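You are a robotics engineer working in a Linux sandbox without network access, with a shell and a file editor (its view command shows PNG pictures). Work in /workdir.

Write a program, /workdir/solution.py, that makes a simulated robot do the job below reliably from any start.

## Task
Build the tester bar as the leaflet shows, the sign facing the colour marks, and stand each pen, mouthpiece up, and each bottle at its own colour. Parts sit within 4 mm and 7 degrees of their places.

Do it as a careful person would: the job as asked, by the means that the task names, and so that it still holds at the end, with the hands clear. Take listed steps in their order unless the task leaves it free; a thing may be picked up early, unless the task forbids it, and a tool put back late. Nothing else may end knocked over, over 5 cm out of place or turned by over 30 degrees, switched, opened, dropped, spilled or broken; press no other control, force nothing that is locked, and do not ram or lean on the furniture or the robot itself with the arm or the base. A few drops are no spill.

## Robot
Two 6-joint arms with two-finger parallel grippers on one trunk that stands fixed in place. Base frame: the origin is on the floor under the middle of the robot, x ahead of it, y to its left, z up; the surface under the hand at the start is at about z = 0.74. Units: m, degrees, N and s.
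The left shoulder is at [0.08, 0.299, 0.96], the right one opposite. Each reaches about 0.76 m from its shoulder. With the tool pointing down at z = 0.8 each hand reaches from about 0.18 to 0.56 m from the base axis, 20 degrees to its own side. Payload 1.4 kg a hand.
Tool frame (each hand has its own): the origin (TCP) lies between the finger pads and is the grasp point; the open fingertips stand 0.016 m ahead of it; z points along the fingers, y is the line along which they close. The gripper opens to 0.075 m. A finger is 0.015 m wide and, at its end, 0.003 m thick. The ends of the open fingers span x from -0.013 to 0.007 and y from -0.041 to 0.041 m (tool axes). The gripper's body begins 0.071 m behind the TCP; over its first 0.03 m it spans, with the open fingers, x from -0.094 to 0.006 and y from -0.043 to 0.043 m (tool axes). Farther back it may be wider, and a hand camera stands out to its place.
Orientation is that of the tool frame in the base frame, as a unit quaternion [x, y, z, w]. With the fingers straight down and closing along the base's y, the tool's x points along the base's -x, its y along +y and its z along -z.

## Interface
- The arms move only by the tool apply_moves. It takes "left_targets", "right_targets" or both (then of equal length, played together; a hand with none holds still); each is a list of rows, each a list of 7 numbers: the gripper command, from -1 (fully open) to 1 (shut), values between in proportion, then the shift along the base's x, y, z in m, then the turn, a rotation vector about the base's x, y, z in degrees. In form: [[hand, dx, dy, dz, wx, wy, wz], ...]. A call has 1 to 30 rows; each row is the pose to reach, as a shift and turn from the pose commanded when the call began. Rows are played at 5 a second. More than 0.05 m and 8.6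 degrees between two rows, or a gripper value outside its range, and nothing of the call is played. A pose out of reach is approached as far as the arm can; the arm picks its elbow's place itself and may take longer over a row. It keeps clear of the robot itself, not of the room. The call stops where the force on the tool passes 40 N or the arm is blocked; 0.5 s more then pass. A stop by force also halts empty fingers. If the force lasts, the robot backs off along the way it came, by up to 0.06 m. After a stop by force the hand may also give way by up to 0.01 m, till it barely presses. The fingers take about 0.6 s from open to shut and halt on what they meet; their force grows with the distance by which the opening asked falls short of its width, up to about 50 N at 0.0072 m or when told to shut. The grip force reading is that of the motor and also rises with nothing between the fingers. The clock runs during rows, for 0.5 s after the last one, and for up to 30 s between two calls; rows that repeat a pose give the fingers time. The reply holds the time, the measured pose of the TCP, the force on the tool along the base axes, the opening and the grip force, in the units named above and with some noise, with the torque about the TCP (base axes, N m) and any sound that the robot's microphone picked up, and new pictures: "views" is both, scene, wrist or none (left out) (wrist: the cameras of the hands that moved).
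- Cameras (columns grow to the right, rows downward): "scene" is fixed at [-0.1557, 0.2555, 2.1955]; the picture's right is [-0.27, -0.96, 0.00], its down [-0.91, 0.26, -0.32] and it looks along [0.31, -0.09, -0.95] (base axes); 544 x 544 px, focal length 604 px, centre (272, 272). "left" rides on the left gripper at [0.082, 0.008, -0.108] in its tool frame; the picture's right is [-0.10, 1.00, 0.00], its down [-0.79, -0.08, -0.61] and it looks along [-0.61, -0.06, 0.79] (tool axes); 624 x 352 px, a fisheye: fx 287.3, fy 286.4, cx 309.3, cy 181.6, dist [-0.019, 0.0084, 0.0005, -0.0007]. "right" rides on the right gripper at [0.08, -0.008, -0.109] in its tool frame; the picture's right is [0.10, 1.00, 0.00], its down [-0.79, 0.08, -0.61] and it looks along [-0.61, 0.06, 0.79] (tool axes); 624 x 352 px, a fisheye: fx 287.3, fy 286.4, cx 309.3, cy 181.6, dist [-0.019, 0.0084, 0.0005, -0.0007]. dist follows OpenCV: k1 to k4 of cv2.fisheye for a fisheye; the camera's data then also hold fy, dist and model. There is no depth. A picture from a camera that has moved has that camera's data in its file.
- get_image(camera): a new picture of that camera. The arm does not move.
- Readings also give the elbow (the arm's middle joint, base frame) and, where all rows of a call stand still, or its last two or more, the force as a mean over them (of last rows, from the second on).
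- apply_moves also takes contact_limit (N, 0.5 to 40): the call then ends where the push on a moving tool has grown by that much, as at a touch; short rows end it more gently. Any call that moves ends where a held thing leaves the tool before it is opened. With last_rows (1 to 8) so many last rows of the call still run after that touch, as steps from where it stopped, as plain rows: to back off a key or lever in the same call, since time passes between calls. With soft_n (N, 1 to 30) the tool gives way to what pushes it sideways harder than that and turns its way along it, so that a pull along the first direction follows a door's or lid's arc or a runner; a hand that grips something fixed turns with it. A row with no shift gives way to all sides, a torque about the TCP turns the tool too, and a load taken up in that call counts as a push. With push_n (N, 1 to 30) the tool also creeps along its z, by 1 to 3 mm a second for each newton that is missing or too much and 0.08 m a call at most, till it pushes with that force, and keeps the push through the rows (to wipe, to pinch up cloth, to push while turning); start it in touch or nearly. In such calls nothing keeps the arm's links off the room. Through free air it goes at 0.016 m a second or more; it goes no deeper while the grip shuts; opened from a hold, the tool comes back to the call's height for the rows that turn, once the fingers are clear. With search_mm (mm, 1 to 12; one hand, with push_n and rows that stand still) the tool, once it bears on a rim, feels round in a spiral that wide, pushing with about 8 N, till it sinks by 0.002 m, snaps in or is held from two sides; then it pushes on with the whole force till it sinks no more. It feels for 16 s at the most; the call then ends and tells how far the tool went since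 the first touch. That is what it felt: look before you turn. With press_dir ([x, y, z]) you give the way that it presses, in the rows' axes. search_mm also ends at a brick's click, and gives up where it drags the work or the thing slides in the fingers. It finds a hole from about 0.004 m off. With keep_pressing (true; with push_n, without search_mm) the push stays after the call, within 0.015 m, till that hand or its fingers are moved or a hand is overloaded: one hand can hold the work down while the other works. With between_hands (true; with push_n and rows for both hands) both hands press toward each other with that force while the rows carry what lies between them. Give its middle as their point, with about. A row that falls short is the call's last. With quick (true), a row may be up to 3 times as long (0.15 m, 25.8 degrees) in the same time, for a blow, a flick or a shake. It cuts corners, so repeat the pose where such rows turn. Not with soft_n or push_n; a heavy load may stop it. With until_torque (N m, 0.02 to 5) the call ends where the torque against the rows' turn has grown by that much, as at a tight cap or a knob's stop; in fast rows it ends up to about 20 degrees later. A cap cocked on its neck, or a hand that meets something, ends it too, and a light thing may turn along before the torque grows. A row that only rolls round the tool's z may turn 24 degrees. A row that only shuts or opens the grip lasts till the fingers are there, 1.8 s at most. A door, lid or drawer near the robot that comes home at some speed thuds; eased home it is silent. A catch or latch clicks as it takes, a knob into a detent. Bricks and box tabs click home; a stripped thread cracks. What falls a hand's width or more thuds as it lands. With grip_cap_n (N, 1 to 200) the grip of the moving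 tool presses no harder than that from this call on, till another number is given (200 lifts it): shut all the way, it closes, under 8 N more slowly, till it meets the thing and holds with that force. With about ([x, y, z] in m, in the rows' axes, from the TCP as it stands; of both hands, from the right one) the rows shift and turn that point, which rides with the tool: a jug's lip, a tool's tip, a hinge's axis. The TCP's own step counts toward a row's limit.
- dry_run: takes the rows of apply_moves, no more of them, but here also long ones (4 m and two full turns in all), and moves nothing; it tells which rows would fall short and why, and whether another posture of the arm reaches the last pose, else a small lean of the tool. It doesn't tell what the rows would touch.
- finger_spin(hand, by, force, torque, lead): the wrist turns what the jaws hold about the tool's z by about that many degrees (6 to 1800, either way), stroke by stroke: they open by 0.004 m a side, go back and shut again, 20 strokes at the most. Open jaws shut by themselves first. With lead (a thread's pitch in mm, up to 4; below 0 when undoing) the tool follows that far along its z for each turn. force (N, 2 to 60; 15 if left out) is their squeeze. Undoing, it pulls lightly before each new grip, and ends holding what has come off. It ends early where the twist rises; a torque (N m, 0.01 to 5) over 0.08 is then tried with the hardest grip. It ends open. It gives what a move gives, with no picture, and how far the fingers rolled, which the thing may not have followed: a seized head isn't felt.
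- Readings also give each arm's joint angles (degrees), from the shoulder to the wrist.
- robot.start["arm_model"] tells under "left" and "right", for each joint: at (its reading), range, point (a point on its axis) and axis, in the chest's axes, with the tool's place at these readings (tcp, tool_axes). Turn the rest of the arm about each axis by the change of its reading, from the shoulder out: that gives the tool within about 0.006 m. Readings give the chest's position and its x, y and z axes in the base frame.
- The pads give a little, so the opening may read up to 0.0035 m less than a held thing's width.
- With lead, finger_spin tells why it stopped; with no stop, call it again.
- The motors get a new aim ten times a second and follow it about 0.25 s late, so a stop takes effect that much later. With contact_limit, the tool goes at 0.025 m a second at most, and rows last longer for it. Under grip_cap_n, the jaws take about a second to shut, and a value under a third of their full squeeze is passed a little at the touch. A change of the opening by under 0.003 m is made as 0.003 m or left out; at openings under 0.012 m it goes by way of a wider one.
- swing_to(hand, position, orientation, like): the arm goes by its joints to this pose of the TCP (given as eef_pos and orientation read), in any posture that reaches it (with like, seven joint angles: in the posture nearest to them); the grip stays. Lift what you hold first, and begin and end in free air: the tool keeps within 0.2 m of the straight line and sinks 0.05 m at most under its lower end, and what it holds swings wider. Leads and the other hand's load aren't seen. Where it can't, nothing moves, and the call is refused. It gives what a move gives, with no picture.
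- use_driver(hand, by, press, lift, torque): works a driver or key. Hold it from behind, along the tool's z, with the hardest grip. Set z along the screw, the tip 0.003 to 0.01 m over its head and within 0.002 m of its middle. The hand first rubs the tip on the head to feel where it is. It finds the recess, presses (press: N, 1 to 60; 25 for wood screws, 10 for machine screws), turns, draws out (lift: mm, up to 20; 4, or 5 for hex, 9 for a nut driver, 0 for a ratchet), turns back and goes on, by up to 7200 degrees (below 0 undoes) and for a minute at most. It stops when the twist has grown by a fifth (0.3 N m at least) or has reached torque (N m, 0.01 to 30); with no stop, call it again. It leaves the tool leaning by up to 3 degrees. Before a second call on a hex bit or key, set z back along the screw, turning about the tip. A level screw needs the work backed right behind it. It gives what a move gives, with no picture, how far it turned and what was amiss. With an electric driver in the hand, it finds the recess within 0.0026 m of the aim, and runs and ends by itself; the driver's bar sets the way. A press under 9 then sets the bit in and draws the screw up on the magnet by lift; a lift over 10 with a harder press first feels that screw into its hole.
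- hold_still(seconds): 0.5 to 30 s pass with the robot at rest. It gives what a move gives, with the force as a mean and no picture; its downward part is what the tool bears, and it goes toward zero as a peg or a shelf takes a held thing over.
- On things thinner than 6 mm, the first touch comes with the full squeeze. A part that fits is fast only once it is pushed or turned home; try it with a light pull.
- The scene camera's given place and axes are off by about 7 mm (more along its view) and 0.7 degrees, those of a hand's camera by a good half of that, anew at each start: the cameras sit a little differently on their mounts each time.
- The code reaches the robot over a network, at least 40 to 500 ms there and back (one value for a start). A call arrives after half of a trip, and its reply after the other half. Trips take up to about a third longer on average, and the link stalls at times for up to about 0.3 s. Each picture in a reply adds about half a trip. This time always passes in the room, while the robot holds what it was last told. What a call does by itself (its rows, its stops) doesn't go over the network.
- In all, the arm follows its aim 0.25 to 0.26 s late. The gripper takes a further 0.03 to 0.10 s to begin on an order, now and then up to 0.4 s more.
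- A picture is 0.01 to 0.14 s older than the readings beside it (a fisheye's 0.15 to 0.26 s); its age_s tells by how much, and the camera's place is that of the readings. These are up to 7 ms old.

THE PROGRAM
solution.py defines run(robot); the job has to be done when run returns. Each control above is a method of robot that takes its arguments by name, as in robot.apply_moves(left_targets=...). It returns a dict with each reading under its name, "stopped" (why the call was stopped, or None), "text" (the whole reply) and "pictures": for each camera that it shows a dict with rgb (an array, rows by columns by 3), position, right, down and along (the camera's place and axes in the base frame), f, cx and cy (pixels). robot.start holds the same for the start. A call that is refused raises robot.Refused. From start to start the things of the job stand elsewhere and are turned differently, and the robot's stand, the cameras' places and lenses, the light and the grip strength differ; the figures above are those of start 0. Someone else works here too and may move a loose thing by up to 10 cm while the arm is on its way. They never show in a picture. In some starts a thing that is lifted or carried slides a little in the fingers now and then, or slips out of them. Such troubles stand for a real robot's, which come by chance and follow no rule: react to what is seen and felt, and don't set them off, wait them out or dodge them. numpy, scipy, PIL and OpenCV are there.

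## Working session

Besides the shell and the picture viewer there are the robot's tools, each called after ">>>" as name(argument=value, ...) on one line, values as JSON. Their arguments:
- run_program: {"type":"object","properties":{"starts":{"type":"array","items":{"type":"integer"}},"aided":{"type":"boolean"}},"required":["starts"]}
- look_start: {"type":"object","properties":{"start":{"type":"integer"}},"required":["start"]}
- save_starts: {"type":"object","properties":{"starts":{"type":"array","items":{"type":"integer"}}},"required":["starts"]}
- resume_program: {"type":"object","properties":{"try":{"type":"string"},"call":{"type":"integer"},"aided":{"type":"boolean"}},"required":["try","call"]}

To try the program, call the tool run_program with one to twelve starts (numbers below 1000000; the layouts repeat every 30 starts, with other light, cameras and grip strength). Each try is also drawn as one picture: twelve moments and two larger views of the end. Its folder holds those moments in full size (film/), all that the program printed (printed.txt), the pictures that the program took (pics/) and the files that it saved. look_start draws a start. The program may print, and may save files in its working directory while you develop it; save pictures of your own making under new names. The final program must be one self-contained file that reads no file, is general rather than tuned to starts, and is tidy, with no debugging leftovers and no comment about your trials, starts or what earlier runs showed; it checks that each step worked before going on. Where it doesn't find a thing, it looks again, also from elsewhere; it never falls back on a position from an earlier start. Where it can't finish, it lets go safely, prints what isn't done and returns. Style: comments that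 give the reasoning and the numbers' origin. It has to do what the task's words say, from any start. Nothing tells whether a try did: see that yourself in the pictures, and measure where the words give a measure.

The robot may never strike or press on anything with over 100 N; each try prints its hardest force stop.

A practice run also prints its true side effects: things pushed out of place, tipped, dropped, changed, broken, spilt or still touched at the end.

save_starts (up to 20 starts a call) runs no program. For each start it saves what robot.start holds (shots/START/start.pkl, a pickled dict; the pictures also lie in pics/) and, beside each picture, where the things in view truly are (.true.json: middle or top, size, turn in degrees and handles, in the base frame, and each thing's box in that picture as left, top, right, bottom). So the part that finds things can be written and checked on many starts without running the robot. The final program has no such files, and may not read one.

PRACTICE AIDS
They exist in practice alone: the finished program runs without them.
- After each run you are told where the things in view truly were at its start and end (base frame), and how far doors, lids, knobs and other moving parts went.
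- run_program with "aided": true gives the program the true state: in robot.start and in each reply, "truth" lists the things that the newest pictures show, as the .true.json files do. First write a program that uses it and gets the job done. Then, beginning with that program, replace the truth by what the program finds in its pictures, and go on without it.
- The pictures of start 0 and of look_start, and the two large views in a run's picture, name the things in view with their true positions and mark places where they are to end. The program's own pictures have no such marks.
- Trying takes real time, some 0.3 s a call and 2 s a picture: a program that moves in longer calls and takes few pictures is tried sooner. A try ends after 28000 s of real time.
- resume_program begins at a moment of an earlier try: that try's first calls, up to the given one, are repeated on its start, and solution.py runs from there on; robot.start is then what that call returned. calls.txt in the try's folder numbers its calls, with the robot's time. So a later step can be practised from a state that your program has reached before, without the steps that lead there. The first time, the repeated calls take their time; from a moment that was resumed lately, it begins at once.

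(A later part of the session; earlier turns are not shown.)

```bash
cd /workdir; cat src/50_plan.py; cat dev/devrun.py; cat build.py lg.py
```

```text
# ---------------------------------------------------------------- ways to handle each kind of part

# Heights from the base's top, as the cameras see them. Parts come to rest on its rims 1 mm above that.
SLOT_FLOOR, PEN_FLOOR, BOTTLE_FLOOR, RIM = -13.5, -5.0, -9.5, 1.0
SHELF_LEVEL = SLOT_FLOOR + PANEL_BODY


class Kind:
    """How a kind of part is gripped and brought to its seat. Lengths are given in mm.

    Gates are the heights over the seat at which the part has to enter something; ends are its
    points that do so; sides are the headings, in the seat's frame, along which it is best watched."""

    def __init__(self, width, opening, grasps, lift, gates, sides, ends=((0, 0, 0),), spins=(0,), seat_spins=(0,), tips=(0,)):
        self.width, self.opening, self.sides = width * MM, opening * MM, np.array(sides)
        self.gates, self.ends = np.array(gates) * MM, np.array(ends) * MM
        self.grasps = [hand(np.array(point) * MM, yaw, pitch) for _, point, yaw, pitch in grasps]
        self.picks, self.puts = list(itertools.product(spins, tips)), seat_spins
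        self.pick_costs = np.array([[grasp[0] + tip / 6 for _, tip in self.picks] for grasp in grasps])
        self.put_costs = np.array([(min(abs(spin), 180 - spin) / 20) ** 2 for spin in self.puts])
        self.pick_poses = np.array([[self.pick_way(grasp, *pick, lift * MM) for pick in self.picks] for grasp in self.grasps])
        self.put_poses = np.array([[self.put_way(grasp, spin) for spin in self.puts] for grasp in self.grasps])

    @staticmethod
    def pick_way(grasp, spin, tip, lift):
        """Tool poses in the part's frame: standing off, at the part, holding it, having drawn it out.

        A sign beyond the upright hand's reach is tipped toward the robot, about its block's front edge."""
        edge = shift(0, -25 * MM, -6 * MM)
        tipped = edge @ turn("x", tip) @ inverse(edge)
        entry = pose((tipped @ grasp)[:3, :3], grasp[:3, 3])
        poses = [entry @ shift(z=-0.055), entry, tipped @ grasp, tipped @ shift(z=lift) @ grasp]
        return turn("z", spin) @ np.array(poses)

    def put_way(self, grasp, spin):
        """Tool poses in the seat's frame: hovering, at the first gate, home, withdrawn."""
        poses = [shift(z=self.gates[0] + 0.025) @ grasp, shift(z=self.gates[0]) @ grasp, grasp, grasp @ shift(z=-0.05)]
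        return turn("z", spin) @ np.array(poses)


# A grasp is its cost, the TCP in the part's frame, and the hand's heading and pitch there. The heights
# keep the fingertips, 17 mm on, clear of the table (shelf), the shelf (pen) and the base (panel, bottle).
ROUND = dict(sides=(120, 150, 60, 30), spins=range(0, 360, 12), seat_spins=(0, -10, 10, -22, 22))
LONG = [(-SLOT_X, 0, 0), (SLOT_X, 0, 0)]
KINDS = {
    "side panel": Kind(6, 26, [((pitch / 45) ** 2, (0, -4, 46), yaw, pitch) for yaw in (90, -90) for pitch in (0, 15, 30, 45)],
                       lift=35, gates=[RIM - SLOT_FLOOR], sides=(0, 180), ends=[(0, -30, 0), (0, 30, 0)]),
    "shelf": Kind(42, 62, [((pitch / 35) ** 2, (0, 0, 6.5), 0, pitch) for pitch in (0, 15, 30, -15, -30)],
                  lift=30, gates=[TAB_TOP - PANEL_BODY], sides=(90, -90), ends=LONG, spins=(0, 180), seat_spins=(0, 180)),
    "sign": Kind(4, 26, [((pitch / 35) ** 2, (0, 0, 78), yaw, pitch) for yaw in (0, 180) for pitch in range(-45, 46, 15)],
                 lift=30, gates=[PANEL_TOP - PANEL_BODY + NOTCH, NOTCH], sides=(90, -90), ends=LONG, tips=range(0, 31, 3)),
    "pen": Kind(14, 32, [(((pitch - 30) / 22) ** 2, (0, 0, 95), 90, pitch) for pitch in range(25, 66, 5)],
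                lift=45, gates=[SHELF_LEVEL + 6 - PEN_FLOOR, RIM - PEN_FLOOR], **ROUND),
    "bottle": Kind(21.5, 34, [(((pitch - 40) / 20) ** 2, (0, 0, 34), 90, pitch) for pitch in (32, 40, 48, -20)],
                   lift=30, gates=[RIM - BOTTLE_FLOOR], **ROUND),
}

Plan = collections.namedtuple("Plan", "cost arm grasp pick put")
NO_PLAN = Plan(np.inf, None, 0, 0, 0)

# The base is too wide for the fingers. They go 5 mm into two bottle holes, or into one and before the front edge.
BASE_GRIPS = [(opening * MM, hand(np.array([x, y, -5]) * MM, yaw + flip, pitch) @ shift(z=-0.016), cost + (pitch - 15) ** 2 / 900)
              for xs, y, yaw, opening, cost in (((-40, 0, 40), BOTTLE_ROW, 90, 75, 0), ((-80, -40, 0, 40, 80), -52, 0, 36, 0.5))
              for x in xs for flip in (0, 180) for pitch in (0, 18, 36)]


class Planner(Rig):
    """Chooses the arm and the grasp for each part, and where the base is to lie for all of them."""

    def __init__(self, robot):
        super().__init__(robot)
        self.shunned = collections.Counter()  # extra cost of the grasps that went wrong

    def seat(self, part):
        """The part's place in the base's frame, as the leaflet shows it."""
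        if part.name == "side panel":
            place = (SLOT_X * (2 * self.bench.panels.index(part) - 1), SLOT_Y, SLOT_FLOOR)
        elif part.name == "shelf":
            place = (0, SLOT_Y + TAB_Y, SHELF_LEVEL)
        elif part.name == "sign":
            place = (0, SLOT_Y + FORK_Y, SHELF_LEVEL - NOTCH)
        else:
            row = (PEN_ROW, PEN_FLOOR) if part.name == "pen" else (BOTTLE_ROW, BOTTLE_FLOOR)
            place = (PITCH * (list(COLOURS).index(part.colour) - 2), *row)
        return shift(*np.array(place) * MM)

    def penalty(self, arm, postures, opening, obstacles):
        """Cost of passing near things; some grasps are meant to come within 4 mm of the table."""
        least = min(self.clearance(arm, q, opening, obstacles, floor=TABLE_Z - 0.01) for q in postures)
        return np.inf if least < 2.5 * MM else max(0, 1 - least / (14 * MM)) ** 2 * 5

    def picks(self, part):
        """Postures and costs of taking a part, by arm, grasp and pick. A part in hand keeps its grasp."""
        kind = KINDS[part.name]
        postures = np.array([arm.solve(part.world @ kind.pick_poses) for arm in self.arms])
        costs = strain(postures).max(-1) + kind.pick_costs
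        for k, arm in enumerate(self.arms):
            costs[k] += np.array([self.shunned[part, arm, grasp] for grasp in range(len(kind.grasps))])[:, None]
            if arm.held is part:
                costs[:], costs[k, arm.plan.grasp, 0] = np.inf, 0
                break
            if arm.held:
                costs[k] = np.inf
        return postures, costs

    def choose(self, part, seat=None):
        """The cheapest way to take a part and, given a seat, to bring it there. Room is only checked for the favourites."""
        kind = KINDS[part.name]
        obstacles = self.obstacles([part] + [part.parent] * (part.parent is not self.bench.base))
        pick_postures, pick_costs = self.picks(part)
        put_postures = np.array([arm.solve((part.world if seat is None else seat) @ kind.put_poses) for arm in self.arms])
        put_costs = strain(put_postures).max(-1) + kind.put_costs
        postures, costs, checked = (pick_postures, put_postures), (pick_costs, put_costs), set()
        if any(arm.held is part for arm in self.arms):
            checked.update((0, *index) for index in np.ndindex(pick_costs.shape))
        if seat is None:
            put_costs[:] = 0
            checked.update((1, *index) for index in np.ndindex(put_costs.shape))
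        while True:
            total = pick_costs.min(-1) + put_costs.min(-1)
            k, grasp = np.unravel_index(total.argmin(), total.shape)
            if total[k, grasp] == np.inf:
                return NO_PLAN
            best = [(stage, k, grasp, costs[stage][k, grasp].argmin()) for stage in (0, 1)]
            if checked.issuperset(best):
                return Plan(total[k, grasp], self.arms[k], grasp, best[0][3], best[1][3])
            stage, *index = next(option for option in best if option not in checked)
            costs[stage][tuple(index)] += self.penalty(self.arms[k], postures[stage][tuple(index)], kind.opening, obstacles)
            checked.add((stage, *index))

    def rehearse(self, parts, base_pose, skip=()):
        """Cost of bringing these parts to the base if it lay there, and some bottles stood elsewhere."""
        base = self.bench.base
        kept = [(node, (node.parent, node.local, node.lost)) for node in [base, *parts, *skip]]
        base.local, total = inverse(base.parent.world) @ base_pose, 0.0
        for bottle in skip:
            bottle.lost = True
        for part in parts:
            if part not in skip and not part.lost and total < np.inf:
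                total += self.choose(part, base_pose @ self.seat(part)).cost
                part.parent, part.local = base, self.seat(part)
        for node, state in kept:
            node.parent, node.local, node.lost = state
        return total

    def outline(self, root):
        """Points round a thing's shadow on the table."""
        corners = np.vstack([apply(body.world, body.corners)[:, :2] for body in self.bench.family(root)])
        corners = corners[ConvexHull(corners).vertices]
        return np.vstack([np.linspace(a, b, int(np.linalg.norm(b - a) / 0.01) + 1, endpoint=False)
                          for a, b in zip(corners, np.roll(corners, -1, 0))])

    @staticmethod
    def base_gaps(poses, points):
        """Distances of points on the table from the base's outline, for each of its poses."""
        local = (points - poses[:, None, :2, 3]) @ poses[:, :2, :2]
        beyond = np.abs(local) - (0.13, 0.06)
        return np.linalg.norm(np.maximum(beyond, 0), axis=-1) + np.minimum(beyond.max(-1), 0)

    def plan_slide(self, parts):
        """The poses through which to slide the base to a good place, and the bottles that are in its way."""
        bench, now = self.bench, self.bench.base.world
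        axes = [c + 0.015 * np.arange(min((low - c) // 0.015, 0), max((high - c) // 0.015, 0) + 1)
                for c, low, high in zip(now[:2, 3], (0.27, -0.08), (0.54, 0.36))] + [yaw_of(now) + np.arange(0, 360, 7.5)]
        poses = np.array([flat(*place, now[2, 3]) for place in itertools.product(*axes)])
        start = np.abs(poses - now).sum((1, 2)).argmin()
        standing = [root for root in bench.standing() if root is not bench.base]
        bottles = [root for root in standing if root.name == "bottle"]
        points = np.vstack([self.outline(root) for root in standing if root not in bottles])
        # A bottle that only the steep grasp can take has to be stood elsewhere first, wherever the base goes.
        awkward = [bottle for bottle in bottles if self.choose(bottle).cost > 9]
        bottles = [bottle for bottle in bottles if bottle not in awkward]
        gap = np.concatenate([self.base_gaps(some, points).min(1) for some in np.array_split(poses, 60)])
        bottle_gaps = self.base_gaps(poses, np.reshape([bottle.world[:2, 3] for bottle in bottles], (-1, 2))) - BOTTLE_RADIUS * MM
        # The dragged base strays by about a centimetre. Its middle has to stay well on the table.
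        free = (gap > min(6 * MM, gap[start] - MM)) & (bench.over_table(poses[:, :2, 3]) > min(0.05, bench.over_table(now[:2, 3]) - MM))
        toll = 1 + 12 * np.maximum(1 - gap / 0.02, 0) ** 2 + 2 * (bottle_gaps < 0.02).sum(1)
        grid = np.arange(len(poses)).reshape([len(axis) for axis in axes])
        links = []
        for step in itertools.product((-1, 0, 1), repeat=3):
            inner = tuple(slice(max(k, 0), n + min(k, 0)) for k, n in zip(step[:2], grid.shape))
            a, b = grid[inner].ravel(), np.roll(grid, step, (0, 1, 2))[inner].ravel()
            links.append(np.c_[a, b, np.linalg.norm(step) * (toll[a] + toll[b]) / 2][free[a] & free[b] & (a != b)])
        a, b, length = np.vstack(links).T
        lengths, before = dijkstra(coo_matrix((length, (a.astype(int), b.astype(int))), (len(poses),) * 2),
                                   indices=start, return_predecessors=True)
        # Where it is to stay, all of its holes have to be over the table, and the marks toward the robot.
        holes = poses @ np.array([[x, y, 0, 1] for x in (-0.11, 0.11) for y in (-0.03, 0.04)]).T
        goals = np.flatnonzero((lengths < np.inf) & (poses[:, 0, 1] > 0) & (poses[:, 0, 3] < 0.5)
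                               & (bench.over_table(holes[:, :2].transpose(0, 2, 1)).min(1) > 0))
        costs = 0.06 * lengths[goals] + 1.5 * (bottle_gaps[goals] < 0.035).sum(1) + 3 * np.maximum(1 - gap[goals] / 0.03, 0)
        for part in [part for part in parts if part not in awkward and not part.lost]:
            kind, seats = KINDS[part.name], poses[goals] @ self.seat(part)
            cheapest = np.full(len(goals), np.inf)
            for arm, picks in zip(self.arms, self.picks(part)[1].min(-1)):
                for grasp in np.flatnonzero(picks < picks.min() + 2):
                    q = arm.solve(seats[:, None, None] @ kind.put_poses[grasp, :, ::2])
                    cheapest = np.minimum(cheapest, picks[grasp] + (strain(q).max(-1) + kind.put_costs).min(1))
            goals, costs = goals[cheapest < np.inf], (costs + cheapest)[cheapest < np.inf]
        # So far only reach was weighed; the best of these places are rehearsed with all that stands around.
        tried, options = [], []
        for goal in goals[np.argsort(costs)]:
            if len(options) == 3 or len(tried) == 40:
                break
            if any(np.all(np.less(apart(poses[goal], other), (0.025, 10))) for other in tried):
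                continue
            tried.append(poses[goal])
            way = [goal]
            while way[0] != start:
                way.insert(0, before[way[0]])
            blocking = awkward + [bottle for bottle, gaps in zip(bottles, bottle_gaps[way].T)
                                  if len(way) > 1 and (gaps.min() < min(0.016, gaps[0] - MM) or gaps[-1] < 0.025)]
            cost = self.rehearse(parts, poses[goal], blocking) + 0.06 * lengths[goal] + 2.5 * len(blocking)
            if cost < np.inf:
                options.append((cost, poses[way], blocking))
        if not options:
            raise Trouble("there is no place for the base from which all parts can be reached")
        return min(options, key=lambda option: option[0])[1:]

    def plan_stroke(self, way):
        """The grip that takes the base farthest along its way: the arm, the opening, the grip, the poses."""
        obstacles, options = self.obstacles([self.bench.base]), []
        for arm, (opening, grip, cost) in itertools.product([arm for arm in self.arms if not arm.held], BASE_GRIPS):
            q = arm.solve(np.r_[[way[0] @ shift(z=0.045) @ grip], way @ grip])
            good = np.cumprod((joint_room(q) > 6) & (np.abs(q[:, 4] - 90) < 40)).sum()
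            if good > 2:
                options.append((good - 2 * cost - 2 * strain(q[:good]).mean(), good, arm, opening, grip, q))
        best = (-np.inf,)
        for merit, good, arm, opening, grip, q in sorted(options, key=lambda option: -option[0]):
            if merit > best[0]:
                # What stands on the base rides along, so it only counts at the first pose.
                clear = next((k for k in range(good) if self.clearance(
                    arm, q[k], opening, obstacles if k < 2 else self.obstacles(self.bench.family(self.bench.base))) < 6 * MM), good)
                if clear > 2 and merit - good + clear > best[0]:
                    best = (merit - good + clear, arm, opening, grip, way[:clear - 1])
        if len(best) == 1:
            raise Trouble("no hand can get a hold of the base")
        return best[1:]
"""dev wrapper: logging, checkpoints, overlays"""
import sys,os,json,pickle,time,traceback
sys.path.insert(0,'/workdir/dev')
import sol
from sol import *
from draw import overlay
np.set_printoptions(precision=4,suppress=True,linewidth=200,legacy='1.25')
class Proxy:
    def __init__(s,r): s.r=r; s.n=0; s.start=r.start; s.Refused=r.Refused; s.truth=r.start.get('truth'); s.t=0
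    def __getattr__(s,name):
        f=getattr(s.r,name)
        def g(**k):
            s.n+=1; out=f(**k)
            if out.get('truth'): s.truth=out['truth']
            s.t=out.get('time_s',s.t); s.last=out
            if out.get('stopped'): print('   STOP',s.n)
            return out
        return g
class Dev(Job):
    def __getstate__(s): return {k:v for k,v in s.__dict__.items() if k not in('robot','pend')}
    def flush(s):
        p=getattr(s,'pend',None)
        if p: cv2.imwrite('o%03d.jpg'%p[0],overlay(s.bench,p[1],1.5),[1,88]); s.pend=None
    def picture(s,arm=None):
        s.flush(); p=super().picture(arm); s.pend=(s.robot.n,p); print(' [pic %d %s t=%.0f]'%(s.robot.n,arm.side if arm else 'scene',s.robot.t)); return p
    def call(s,name,**k): s.flush(); return super().call(name,**k)
    def save(s,tag):
        s.flush(); s.ncall=s.robot.n; pickle.dump(s,open('ck_%d.pkl'%s.robot.n,'wb')); print('== CK',s.robot.n,tag,'cpu %.0f'%time.process_time(),flush=True)
    def step(s,parts):
        s.save('next '+label(parts[0]))
        if parts[0].lost and s.stop_lost: raise KeyboardInterrupt
        super().step(parts)
    stop_lost=True
    def true_off(s,part):
        T=s.robot.truth or []; b=[t for t in T if t['name']=='tester bar base']
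        key={'side panel':'side panel','shelf':'pen shelf','sign':'sign','pen':'tester pen','bottle':'tester bottle'}[part.name]
        c=[t for t in T if t['name'].endswith(key)]
        if not b or not c: return ''
        W=flat(*b[0]['centre'][:2],b[0]['yaw'],.7605); mid=apply(part.world,part.centre)
        t=min(c,key=lambda t:np.linalg.norm(t['centre']-mid))
        return 'T',((apply(inverse(W),t['centre'])-apply(s.seat(part),part.centre))/MM).round().astype(int).tolist(),t.get('tilt')
    def true(s,name):
        return [t for t in s.robot.truth or [] if name in t['name']]
def begin(robot,ck=None):
    sys.stdout=open('out.txt','w',buffering=1); R=Proxy(robot)
    if ck: J=pickle.load(open(ck,'rb')); J.robot=R; R.n=J.ncall
    else: J=Dev(R)
    return J
def refresh(J):
    """give a pickled job the current shapes"""
    B=J.bench; N=Bench()
    for a,b in zip(B.nodes,N.nodes):
        if a.solids:
            a.solids=b.solids; a.samples=b.samples; a.corners=b.corners; a.hull=b.hull; a.centre=b.centre; a.radius=b.radius; a.__dict__.pop('skin',None)
            if a.colour: a.paint(a.colour)
    for arm in J.arms:
        for n,sol_ in [(arm.palm,palm_shape())]+[(f,finger_shape(k)) for k,f in arm.fingers.items()]:
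            n.solids=sol_; n.samples=np.vstack([s.samples for s in sol_])

def whole(robot,ck=None):
    J=begin(robot,ck); t=time.time()
    try:
        if ck: refresh(J)
        else: J.survey()
        J.work(); print('DONE',len(J.done))
    except BaseException: traceback.print_exc(file=sys.stdout)
    J.save('end'); print('wall %.0f'%(time.time()-t))
import glob,sys
src=''.join(open(f).read() for f in sorted(glob.glob('/workdir/src/*.py')))
open('/workdir/dev/sol.py','w').write(src)
if len(sys.argv)>1:
    open('/workdir/solution.py','w').write(src+(open(sys.argv[1]).read() if sys.argv[1]!='final' else ''))
import sys,re
run,a,b=sys.argv[1],int(sys.argv[2]),int(sys.argv[3])
if '_' not in run: run=run.replace('.','_start')
n=0; out=''
for l in open(f'/workdir/runs/{run}/out.txt'):
    m=re.match(r' \[pic (\d+) (\w)',l) or re.match(r'== CK (\d+) ()',l)
    if m: n=int(m[1])
    if not a<=n<=b or re.match(r'(left|right)_|time_s',l): continue
    if m and m[2]: out+=f'#{m[1]}{m[2]} '; continue
    l=re.sub(r'(\d\.\d{3})\d+',r'\1',l); l=re.sub(r'array|[(),\']|observe \w+ |True ','',l); l=re.sub(r' +',' ',l).replace('[ ','[').replace(' ]',']').replace('. ',' ').replace('.]',']')
    out+=l[:230].rstrip()+'\n'
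print(out)
```

```bash
cd /workdir; cat src/60_job.py
```

```text
# ---------------------------------------------------------------- the job

GRIPPED = spread((1.5, 0.5, 1.5), (0.5, 1.5, 0.5))  # in the tool's frame: the pads fix all but their own plane
SLIDING = spread((5, 0.3, 5), (0.5, 7, 0.5))
UP = np.array([0, 0, 1.0])
WHOLE_TABLE = (0.47, 0.13), (0.32, 0.65)  # the middle and the reach of a search, wider than the hands reach
OVERVIEWS = [("right", 10), ("right", 45), ("left", 25), ("left", -20)]  # headings that together cover the table


def label(part):
    return f"{part.colour} {part.name}" if part.colour else part.name


class Job(Planner):
    """The steps of the job, each checked by a picture."""

    def __init__(self, robot):
        super().__init__(robot)
        bench = self.bench
        self.parts = [*bench.panels, bench.shelf, bench.sign, *bench.pens, *bench.bottles]  # in the leaflet's order
        self.done = set()
        self.arranged = None  # where the base lay when all parts were found to be in reach
        self.tints = {}

    # ------------------------------------------------------------ finding everything

    def survey(self):
        """Find all things from above, confirm them with the hands' cameras, and read the colours."""
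        bench = self.bench
        for arm in self.arms:  # the fingers in the picture tell how the camera sits
            self.locate(Picture(self.robot.start["pictures"][arm.side], arm.camera), arm.palm)
        for arm in self.arms:
            self.park(arm, 88)
        scene = self.picture()
        doubtful = bench.sweep(scene, *WHOLE_TABLE, 36)
        bench.measure_table(scene)
        for side, yaw in OVERVIEWS:
            if doubtful:
                picture, seen = self.overview(side, yaw, doubtful)
                doubtful = [root for root in doubtful if root not in seen]
                if side == "right":  # the two cameras' casts differ
                    self.note_tints(picture, [part for part in bench.pens + bench.bottles if self.root_of(part) in seen])
                DEBUG("unseen", [label(root) for root in doubtful])
        self.confirm(doubtful)
        self.hunt()
        for group in (bench.pens, bench.bottles):
            for part in group:
                for aside in (0, 35, -35):
                    if self.tints.get(part, [0])[0] < 40:
                        self.note_tints(self.look_at(self.root_of(part), self.arms[1], aside=aside), [part])
            for part, name in zip(group, name_colours(np.array([self.tints[part][1] for part in group]))):
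                part.paint(name)
            DEBUG([(part.colour, round(self.tints[part][0])) for part in group])

    def overview(self, side, yaw, roots):
        """Look over the table along a heading. Returns the picture and those of the things that it confirms."""
        arm = self.arms[list(SIDES).index(side)]
        self.travel(arm, arm.solve(hand(apply(flat(*shoulder(side)[:2], yaw), (0.23, 0, 1.04)), yaw, 5)))
        picture = self.picture(arm)
        return picture, [root for root in roots if self.in_view(picture, root) and self.find(picture, root)
                         and self.shares[None] >= SURE]

    def confirm(self, roots):
        """Look at some things from near by. Those that are not there count as lost."""
        for root in roots:
            arm = min(self.arms, key=lambda arm: np.linalg.norm(root.world[:3, 3] - shoulder(arm.side)) + bool(arm.held))
            with contextlib.suppress(Trouble):
                self.look_at(root, arm)

    def hunt(self):
        """Search for the lost things: from above, then with the hands' cameras."""
        bench = self.bench
        for side, yaw in [("scene", 0), *OVERVIEWS, *[(side, yaw - 18) for side, yaw in OVERVIEWS]]:
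            if not any(root.lost for root in bench.roots):
                break
            if side == "scene":
                for arm in self.arms:
                    self.park(arm, 88)
                picture, area = self.picture(), WHOLE_TABLE
                for root in bench.standing():  # the closer looks have since corrected the things, but not this camera
                    self.locate(picture, root)
            else:
                picture, _ = self.overview(side, yaw, bench.standing()[1:])
                area = apply(flat(*shoulder(side)[:2], yaw), (0.36, 0, 0))[:2], (0.24, 0.24)
            self.confirm(bench.sweep(picture, *area, 48))
        if any(root.lost for root in bench.roots):
            raise Trouble("not found: " + ", ".join(label(root) for root in bench.roots if root.lost))

    def note_tints(self, picture, parts):
        """Keep each part's tint from the picture that shows the most of it."""
        for part in parts:
            new = tint(picture, self.bench.bodies(), part, 0)
            self.tints[part] = max(self.tints.get(part, new), new, key=lambda entry: entry[0])

    def root_of(self, part):
        return part if part.parent is self.bench.table else part.parent

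    def approach(self, arm, thing, poses):
        """Take the hand through poses in a thing's frame. It looks from each, as someone may move the thing."""
        root, planned = self.root_of(thing), thing.world
        self.travel(arm, arm.solve(planned @ poses[0]))
        for k, T in enumerate(poses):
            if k:
                arm.settle(thing.world @ T, tolerance=3 * MM)
            found = self.find(self.picture(arm), root)
            DEBUG("approach", found, round(self.shares[None], 2), apart(planned, thing.world))
            if not found or np.any(np.greater(apart(planned, thing.world), (0.02, 10))):
                arm.line(shift(z=0.03) @ arm.tool @ inverse(T) @ poses[0])
                self.look_at(root, arm, self.picture(arm))
                raise Trouble(f"the {label(root)} has moved")

    # ------------------------------------------------------------ the base

    def arrange(self, parts):
        """Slide the base to where the hands can reach all its holes."""
        base = self.bench.base
        way, blocking = self.plan_slide(parts)
        DEBUG("slide", len(way), way[-1][:2, 3].round(3), round(yaw_of(way[-1])), len(blocking))
        for bottle in blocking:
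            self.set_aside(bottle, way)
        if len(way) > 1:
            self.stroke(way)
        if np.all(np.less(apart(base.world, way[-1]), (0.03, 12))) and self.rehearse(parts, base.world) < np.inf:
            self.arranged = base.world

    def stroke(self, way):
        """Drag the base along its way, as far as one grip takes it."""
        base = self.bench.base
        arm, opening, grip, poses = self.plan_stroke(way)
        arm.set_grip(opening)
        self.approach(arm, base, [shift(z=0.045) @ grip, shift(z=0.012) @ grip])
        arm.settle(base.world @ grip)
        arm.set_grip(0)
        DEBUG("base width", arm.width, opening)
        held = inverse(base.world) @ arm.tool
        try:
            if not 0.011 < opening - arm.width < 0.024:  # either grip closes by about 16 mm
                raise Trouble("the fingers missed the base's holes")
            arm.follow(arm.solve(poses[1:] @ held), 0.35)
        finally:
            arm.relax()
            lies = arm.tool @ inverse(held)
            self.bench.stand(base, flat(*lies[:2, 3], yaw_of(lies), base.world[2, 3]), 5, 3)
            arm.set_grip(opening)
            arm.line(shift(z=0.06) @ arm.tool)
        self.look_at(base, arm, self.picture(arm))

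    def set_aside(self, bottle, way):
        """Stand a bottle on a free spot that is easy to reach."""
        bench = self.bench
        spots = np.array(list(itertools.product(np.arange(0.28, 0.5, 0.02), np.arange(-0.45, 0.3, 0.02))))
        others = np.vstack([self.outline(root) for root in bench.standing() if root is not bottle])
        room = np.minimum.reduce([cdist(spots, others).min(1), self.base_gaps(way, spots).min(0), bench.over_table(spots)])
        merit = np.minimum(room, 0.09) - 0.1 * np.linalg.norm(spots - (0.36, -0.2), axis=1)
        for k in np.argsort(-merit)[:30]:
            place = flat(*spots[k], heading("right", spots[k]) - 90, bench.table.world[2, 3])
            plan = self.choose(bottle, place)
            if room[k] > 0.04 and plan.arm:
                if not plan.arm.held:
                    self.fetch(bottle, plan)
                return self.put(plan.arm, bench.table, inverse(bench.table.world) @ place, [])
        raise Trouble("there is no free spot for a bottle that is in the way")

    # ------------------------------------------------------------ taking a part

    def fetch(self, part, plan):
        bench, arm, kind = self.bench, plan.arm, KINDS[part.name]
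        standoff, entry, held, lifted = kind.pick_poses[plan.grasp, plan.pick]
        spin, tip = kind.picks[plan.pick]
        arm.grip = kind.opening
        self.approach(arm, part, [standoff, entry @ shift(z=-0.03)])
        stood = part.world
        arm.settle(stood @ entry, tolerance=2 * MM)
        if tip:  # the far finger draws the sign's top along
            arm.grip = 0.016
            arm.line(stood @ held, 0.2)
        arm.grip = 0
        arm.send([arm.aim], rest=3)
        DEBUG("width", arm.width)
        if abs(arm.width + 0.8 * MM - kind.width) > 2.2 * MM:
            arm.set_grip(kind.opening)
            arm.line(stood @ standoff)
            raise Trouble(f"the fingers missed the {label(part)}")
        # The pads centre the part and turn it into their plane; within that plane it stays as it stood.
        off = inverse(arm.tool) @ stood @ held
        local = shift(off[0, 3], 0, off[2, 3]) @ turn("y", rotation_vector(off)[1] / DEG) @ inverse(kind.grasps[plan.grasp])
        arm.held, arm.plan, arm.origin = part, plan, (part.parent, part.local @ turn("z", spin))
        bench.hang(part, arm.joints, arm.tool @ local, np.zeros(6))
        bench.loosen(part, SLIDING if tip else GRIPPED, arm.tool)
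        arm.line(shift(*(stood @ (lifted - held))[:3, 3]) @ arm.tool, 0.3)
        self.lift_clear(arm)

    def lift_clear(self, arm):
        """Raise a held part straight out of the tester bar, if it is in it or close over it."""
        base, part = self.bench.base, arm.held
        foot = apply(inverse(base.world), part.world[:3, 3])
        if np.all(np.abs(foot[:2]) < (0.135, 0.065)):
            rise = self.seat(part)[2, 3] + KINDS[part.name].gates[0] + 0.025 - foot[2]
            if rise > 3 * MM:
                arm.line(shift(z=rise) @ arm.tool, 0.3)

    # ------------------------------------------------------------ putting it in its place

    def observe(self, arm, root, watcher=None):
        """Place the held part, and the thing that is to take it, anew."""
        part, found = arm.held, root is self.bench.table
        for eye in filter(None, (arm, watcher)):
            picture = self.picture(eye)
            self.bench.loosen(part, 0.3 * GRIPPED, arm.tool)
            share = self.locate(picture, part, SLIDING, arm.tool)
            found |= root is self.bench.table or self.find(picture, root)
            DEBUG("observe", eye.side, round(share, 2), found, round(self.shares[None], 2), self.report(part))
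        if not found:
            root.lost = True
            raise Trouble(f"the {root.name} is not where it was")

    def report(self, part):
        off = inverse(self.bench.base.world @ self.seat(part)) @ part.world
        return (off[:3, 3] / MM).round(1), (off[:2, 2] / DEG).round(1), round(yaw_of(off), 1), self.true_off(part)

    def sway(self, part):
        """How far the parts that guide a part have moved sideways from their own seats."""
        bench = self.bench
        guides = {"shelf": bench.panels, "sign": bench.panels, "pen": [bench.shelf]}.get(part.name, [])
        shifts = [np.zeros(3)] * (not guides)
        for guide in guides:
            point = (0, 0, PANEL_BODY * MM) if guide in bench.panels else (self.seat(part)[0, 3], 0, 0)
            shifts.append(apply(guide.world, point) - apply(bench.base.world @ self.seat(guide), point))
        return np.clip(np.mean(shifts, 0), -2 * MM, 2 * MM) * (1, 1, 0)

    def post_watcher(self, arm, target, toward, busy):
        """Bring the other hand's camera to where it sees a point. Returns that arm, or None if it cannot."""
        watcher = self.other(arm)
        for q in itertools.islice(self.viewpoints(watcher, target, 0.22, toward, busy), 0, 0 if watcher.held else 3):
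            spare, way = self.route(watcher, q)
            if spare > -0.2 * ROOMY:
                watcher.follow(way)
                return watcher
        if min(self.gap(arm, q, watcher.joints.angles) for q in busy) < ROOMY:
            self.park(watcher)
        return None

    def put(self, arm, root, place, gates):
        """Lower the held part through some gates to a place in a thing's frame, and let it go there.

        The joints stick and jump by about a millimetre, and the chamfers catch 1.4 mm. So at each gate the
        part is aimed by picture and touched down, and lifted and aimed again if it does not enter."""
        bench, part = self.bench, arm.held
        kind = KINDS[part.name]
        plan = self.choose(part, root.world @ place)
        if not plan.arm:
            raise Trouble(f"the {label(part)}'s place is out of reach")
        spin = turn("z", kind.puts[plan.put])

        def seat(height=0.0):
            guided = root is bench.base and (part.name != "pen" or height > 0.03)
            return shift(*self.sway(part) * guided + UP * height) @ root.world @ place @ spin

        def tool(height):
            return seat(height) @ inverse(part.local)

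        def misses(height=0.0):
            return apply(part.world, kind.ends) - apply(seat(height), kind.ends)

        def through(gate):
            DEBUG("  gate", round(gate / MM), (misses(gate) / MM).round(1).tolist())
            return misses(gate)[:, 2].max() < -2.8 * MM  # deeper than a chamfer

        def lean_on(height, forces):
            T = shift(z=-misses(height)[:, 2].mean()) @ arm.tool
            arm.press([(T, np.array(force)) for force in forces], apply(part.local, kind.ends.mean(0)), 1)

        hover, planned = max(gates, default=0) + 0.025, seat()
        self.travel(arm, arm.solve(tool(hover)))
        watcher = len(gates) and self.post_watcher(arm, seat(gates[0] + 0.01)[:3, 3], yaw_of(root.world) + kind.sides,
                                                   arm.solve(planned @ kind.put_poses[plan.grasp, 0]))
        self.observe(arm, root, watcher)
        if np.any(np.greater(apart(planned, seat()), (0.02, 8))):
            raise Trouble(f"the {root.name} has moved")
        for gate in gates:
            for attempt in range(10):
                for look in range(3):
                    arm.settle(tool(gate + 3.5 * MM), apply(part.local, kind.ends), MM)
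                    self.observe(arm, root, None if look else watcher)
                    if np.linalg.norm(misses(gate)[:, :2], axis=1).max() < 1.2 * MM:
                        break
                if np.linalg.norm(misses(gate), axis=1).max() > 0.012:
                    raise Trouble(f"the {label(part)} or the {root.name} has moved")
                arm.creep(apply(part.local, kind.ends), apply(seat(gate - 4 * MM), kind.ends))
                # 1.5 N sideways works a part off a chamfer; it takes 2 N to slide it on the flat.
                for forces in ([(0, 0, -2)], [(1.5 * np.cos(a), 1.5 * np.sin(a), -2.5) for a in range(13)] + [(0, 0, -2.5)]):
                    if not through(gate) and np.linalg.norm(misses(gate)[:, :2], axis=1).max() < 4 * MM:
                        lean_on(gate - 3 * MM, forces)
                if through(gate):
                    break
                arm.relax()
                arm.line(shift(z=4 * MM) @ arm.tool)
            else:
                raise Trouble(f"the {label(part)} does not go in")
        if not len(gates):
            arm.settle(tool(3 * MM), apply(part.local, kind.ends))
        for force in (1, 2.5, 4):
            if misses()[:, 2].max() > 1.2 * MM:
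                arm.press([(tool(-0.5 * MM), -force * UP)], apply(part.local, kind.ends.mean(0)))
                DEBUG("  push", (misses() / MM).round(1).tolist())
        arm.relax()
        if len(gates):  # only a part that is truly in stays standing when the fingers open
            self.observe(arm, root, watcher)
            if not through(gates[-1] + 0.5 * MM):
                raise Trouble(f"the {label(part)} has slid in the fingers")
        height, arm.held = misses()[:, 2].mean(), None
        bench.hang(part, root, blend(root.world @ place, part.world @ inverse(spin), 0.3), spread((1, 1, max(abs(height) / MM, 1)), 1.5))
        arm.set_grip(kind.opening)
        arm.line(arm.tool @ shift(z=-0.05))
        return watcher

    def mount(self, part):
        """Bring a part to its seat, and see that it sits there."""
        base = self.bench.base
        plan = self.choose(part, base.world @ self.seat(part))
        DEBUG("plan", label(part), plan.cost, plan.arm and plan.arm.side, plan[2:])
        if not plan.arm:
            self.arranged = None
            raise Trouble(f"the {label(part)} is out of reach")
        self.shunned[part, plan.arm, plan.grasp] += 0.7  # another try then takes another grasp
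        if not plan.arm.held:
            self.fetch(part, plan)
        watcher = self.put(plan.arm, base, self.seat(part), KINDS[part.name].gates)
        shown = 0
        for eye in filter(None, (plan.arm, watcher)):
            self.find(self.picture(eye), base)
            shown = np.fmax(shown, self.shares.get(part, 0))
            DEBUG("placed", self.shares.get(part), self.report(part))
        if shown < SHOWN or not self.sits(part):
            raise Trouble(f"the {label(part)} does not sit in its place")
        self.done.add(part)

    def sits(self, part):
        """Whether a part is in its seat, to within some three quarters of the 4 mm and 7 degrees allowed."""
        off = inverse(self.bench.base.world @ self.seat(part)) @ part.world
        return np.abs(apply(off, part.centre) - part.centre).max() < 3 * MM and tilt_of(off) < 6

    # ------------------------------------------------------------ the whole

    def step(self, parts):
        bench = self.bench
        if any(root.lost for root in bench.roots):
            self.hunt()
        elif parts[0].lost:
            raise Trouble(f"the {label(parts[0])} is lost")
        elif self.arranged is None or (np.any(np.greater(apart(self.arranged, bench.base.world), (0.02, 8)))
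                                       and self.rehearse(parts, bench.base.world) == np.inf):
            self.arranged = None
            for arm in self.arms:
                if arm.held:
                    self.park(arm)
            self.arrange(parts)
        else:
            self.mount(parts[0])

    def recover(self):
        """After a trouble, see what the hands still hold."""
        for arm in self.arms:
            self.call("hold_still", seconds=0.5)
            part = arm.held
            if part and arm.width < KINDS[part.name].width / 2:
                print(f"the {label(part)} has slipped out of the fingers")
                self.bench.hang(part, self.bench.table, part.world, on_table(0, 0))
                arm.held, part.lost = None, True
            elif part:
                self.lift_clear(arm)

    def work(self):
        tries = collections.Counter()
        while len(self.done) < len(self.parts):
            parts = [part for part in self.parts if part not in self.done]
            tries[parts[0]] += 1
            if tries[parts[0]] > 12:
                return
            try:
                self.step(parts)
            except Trouble as trouble:
                print(trouble)
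                self.recover()
        for arm in self.arms:
            self.park(arm)
```

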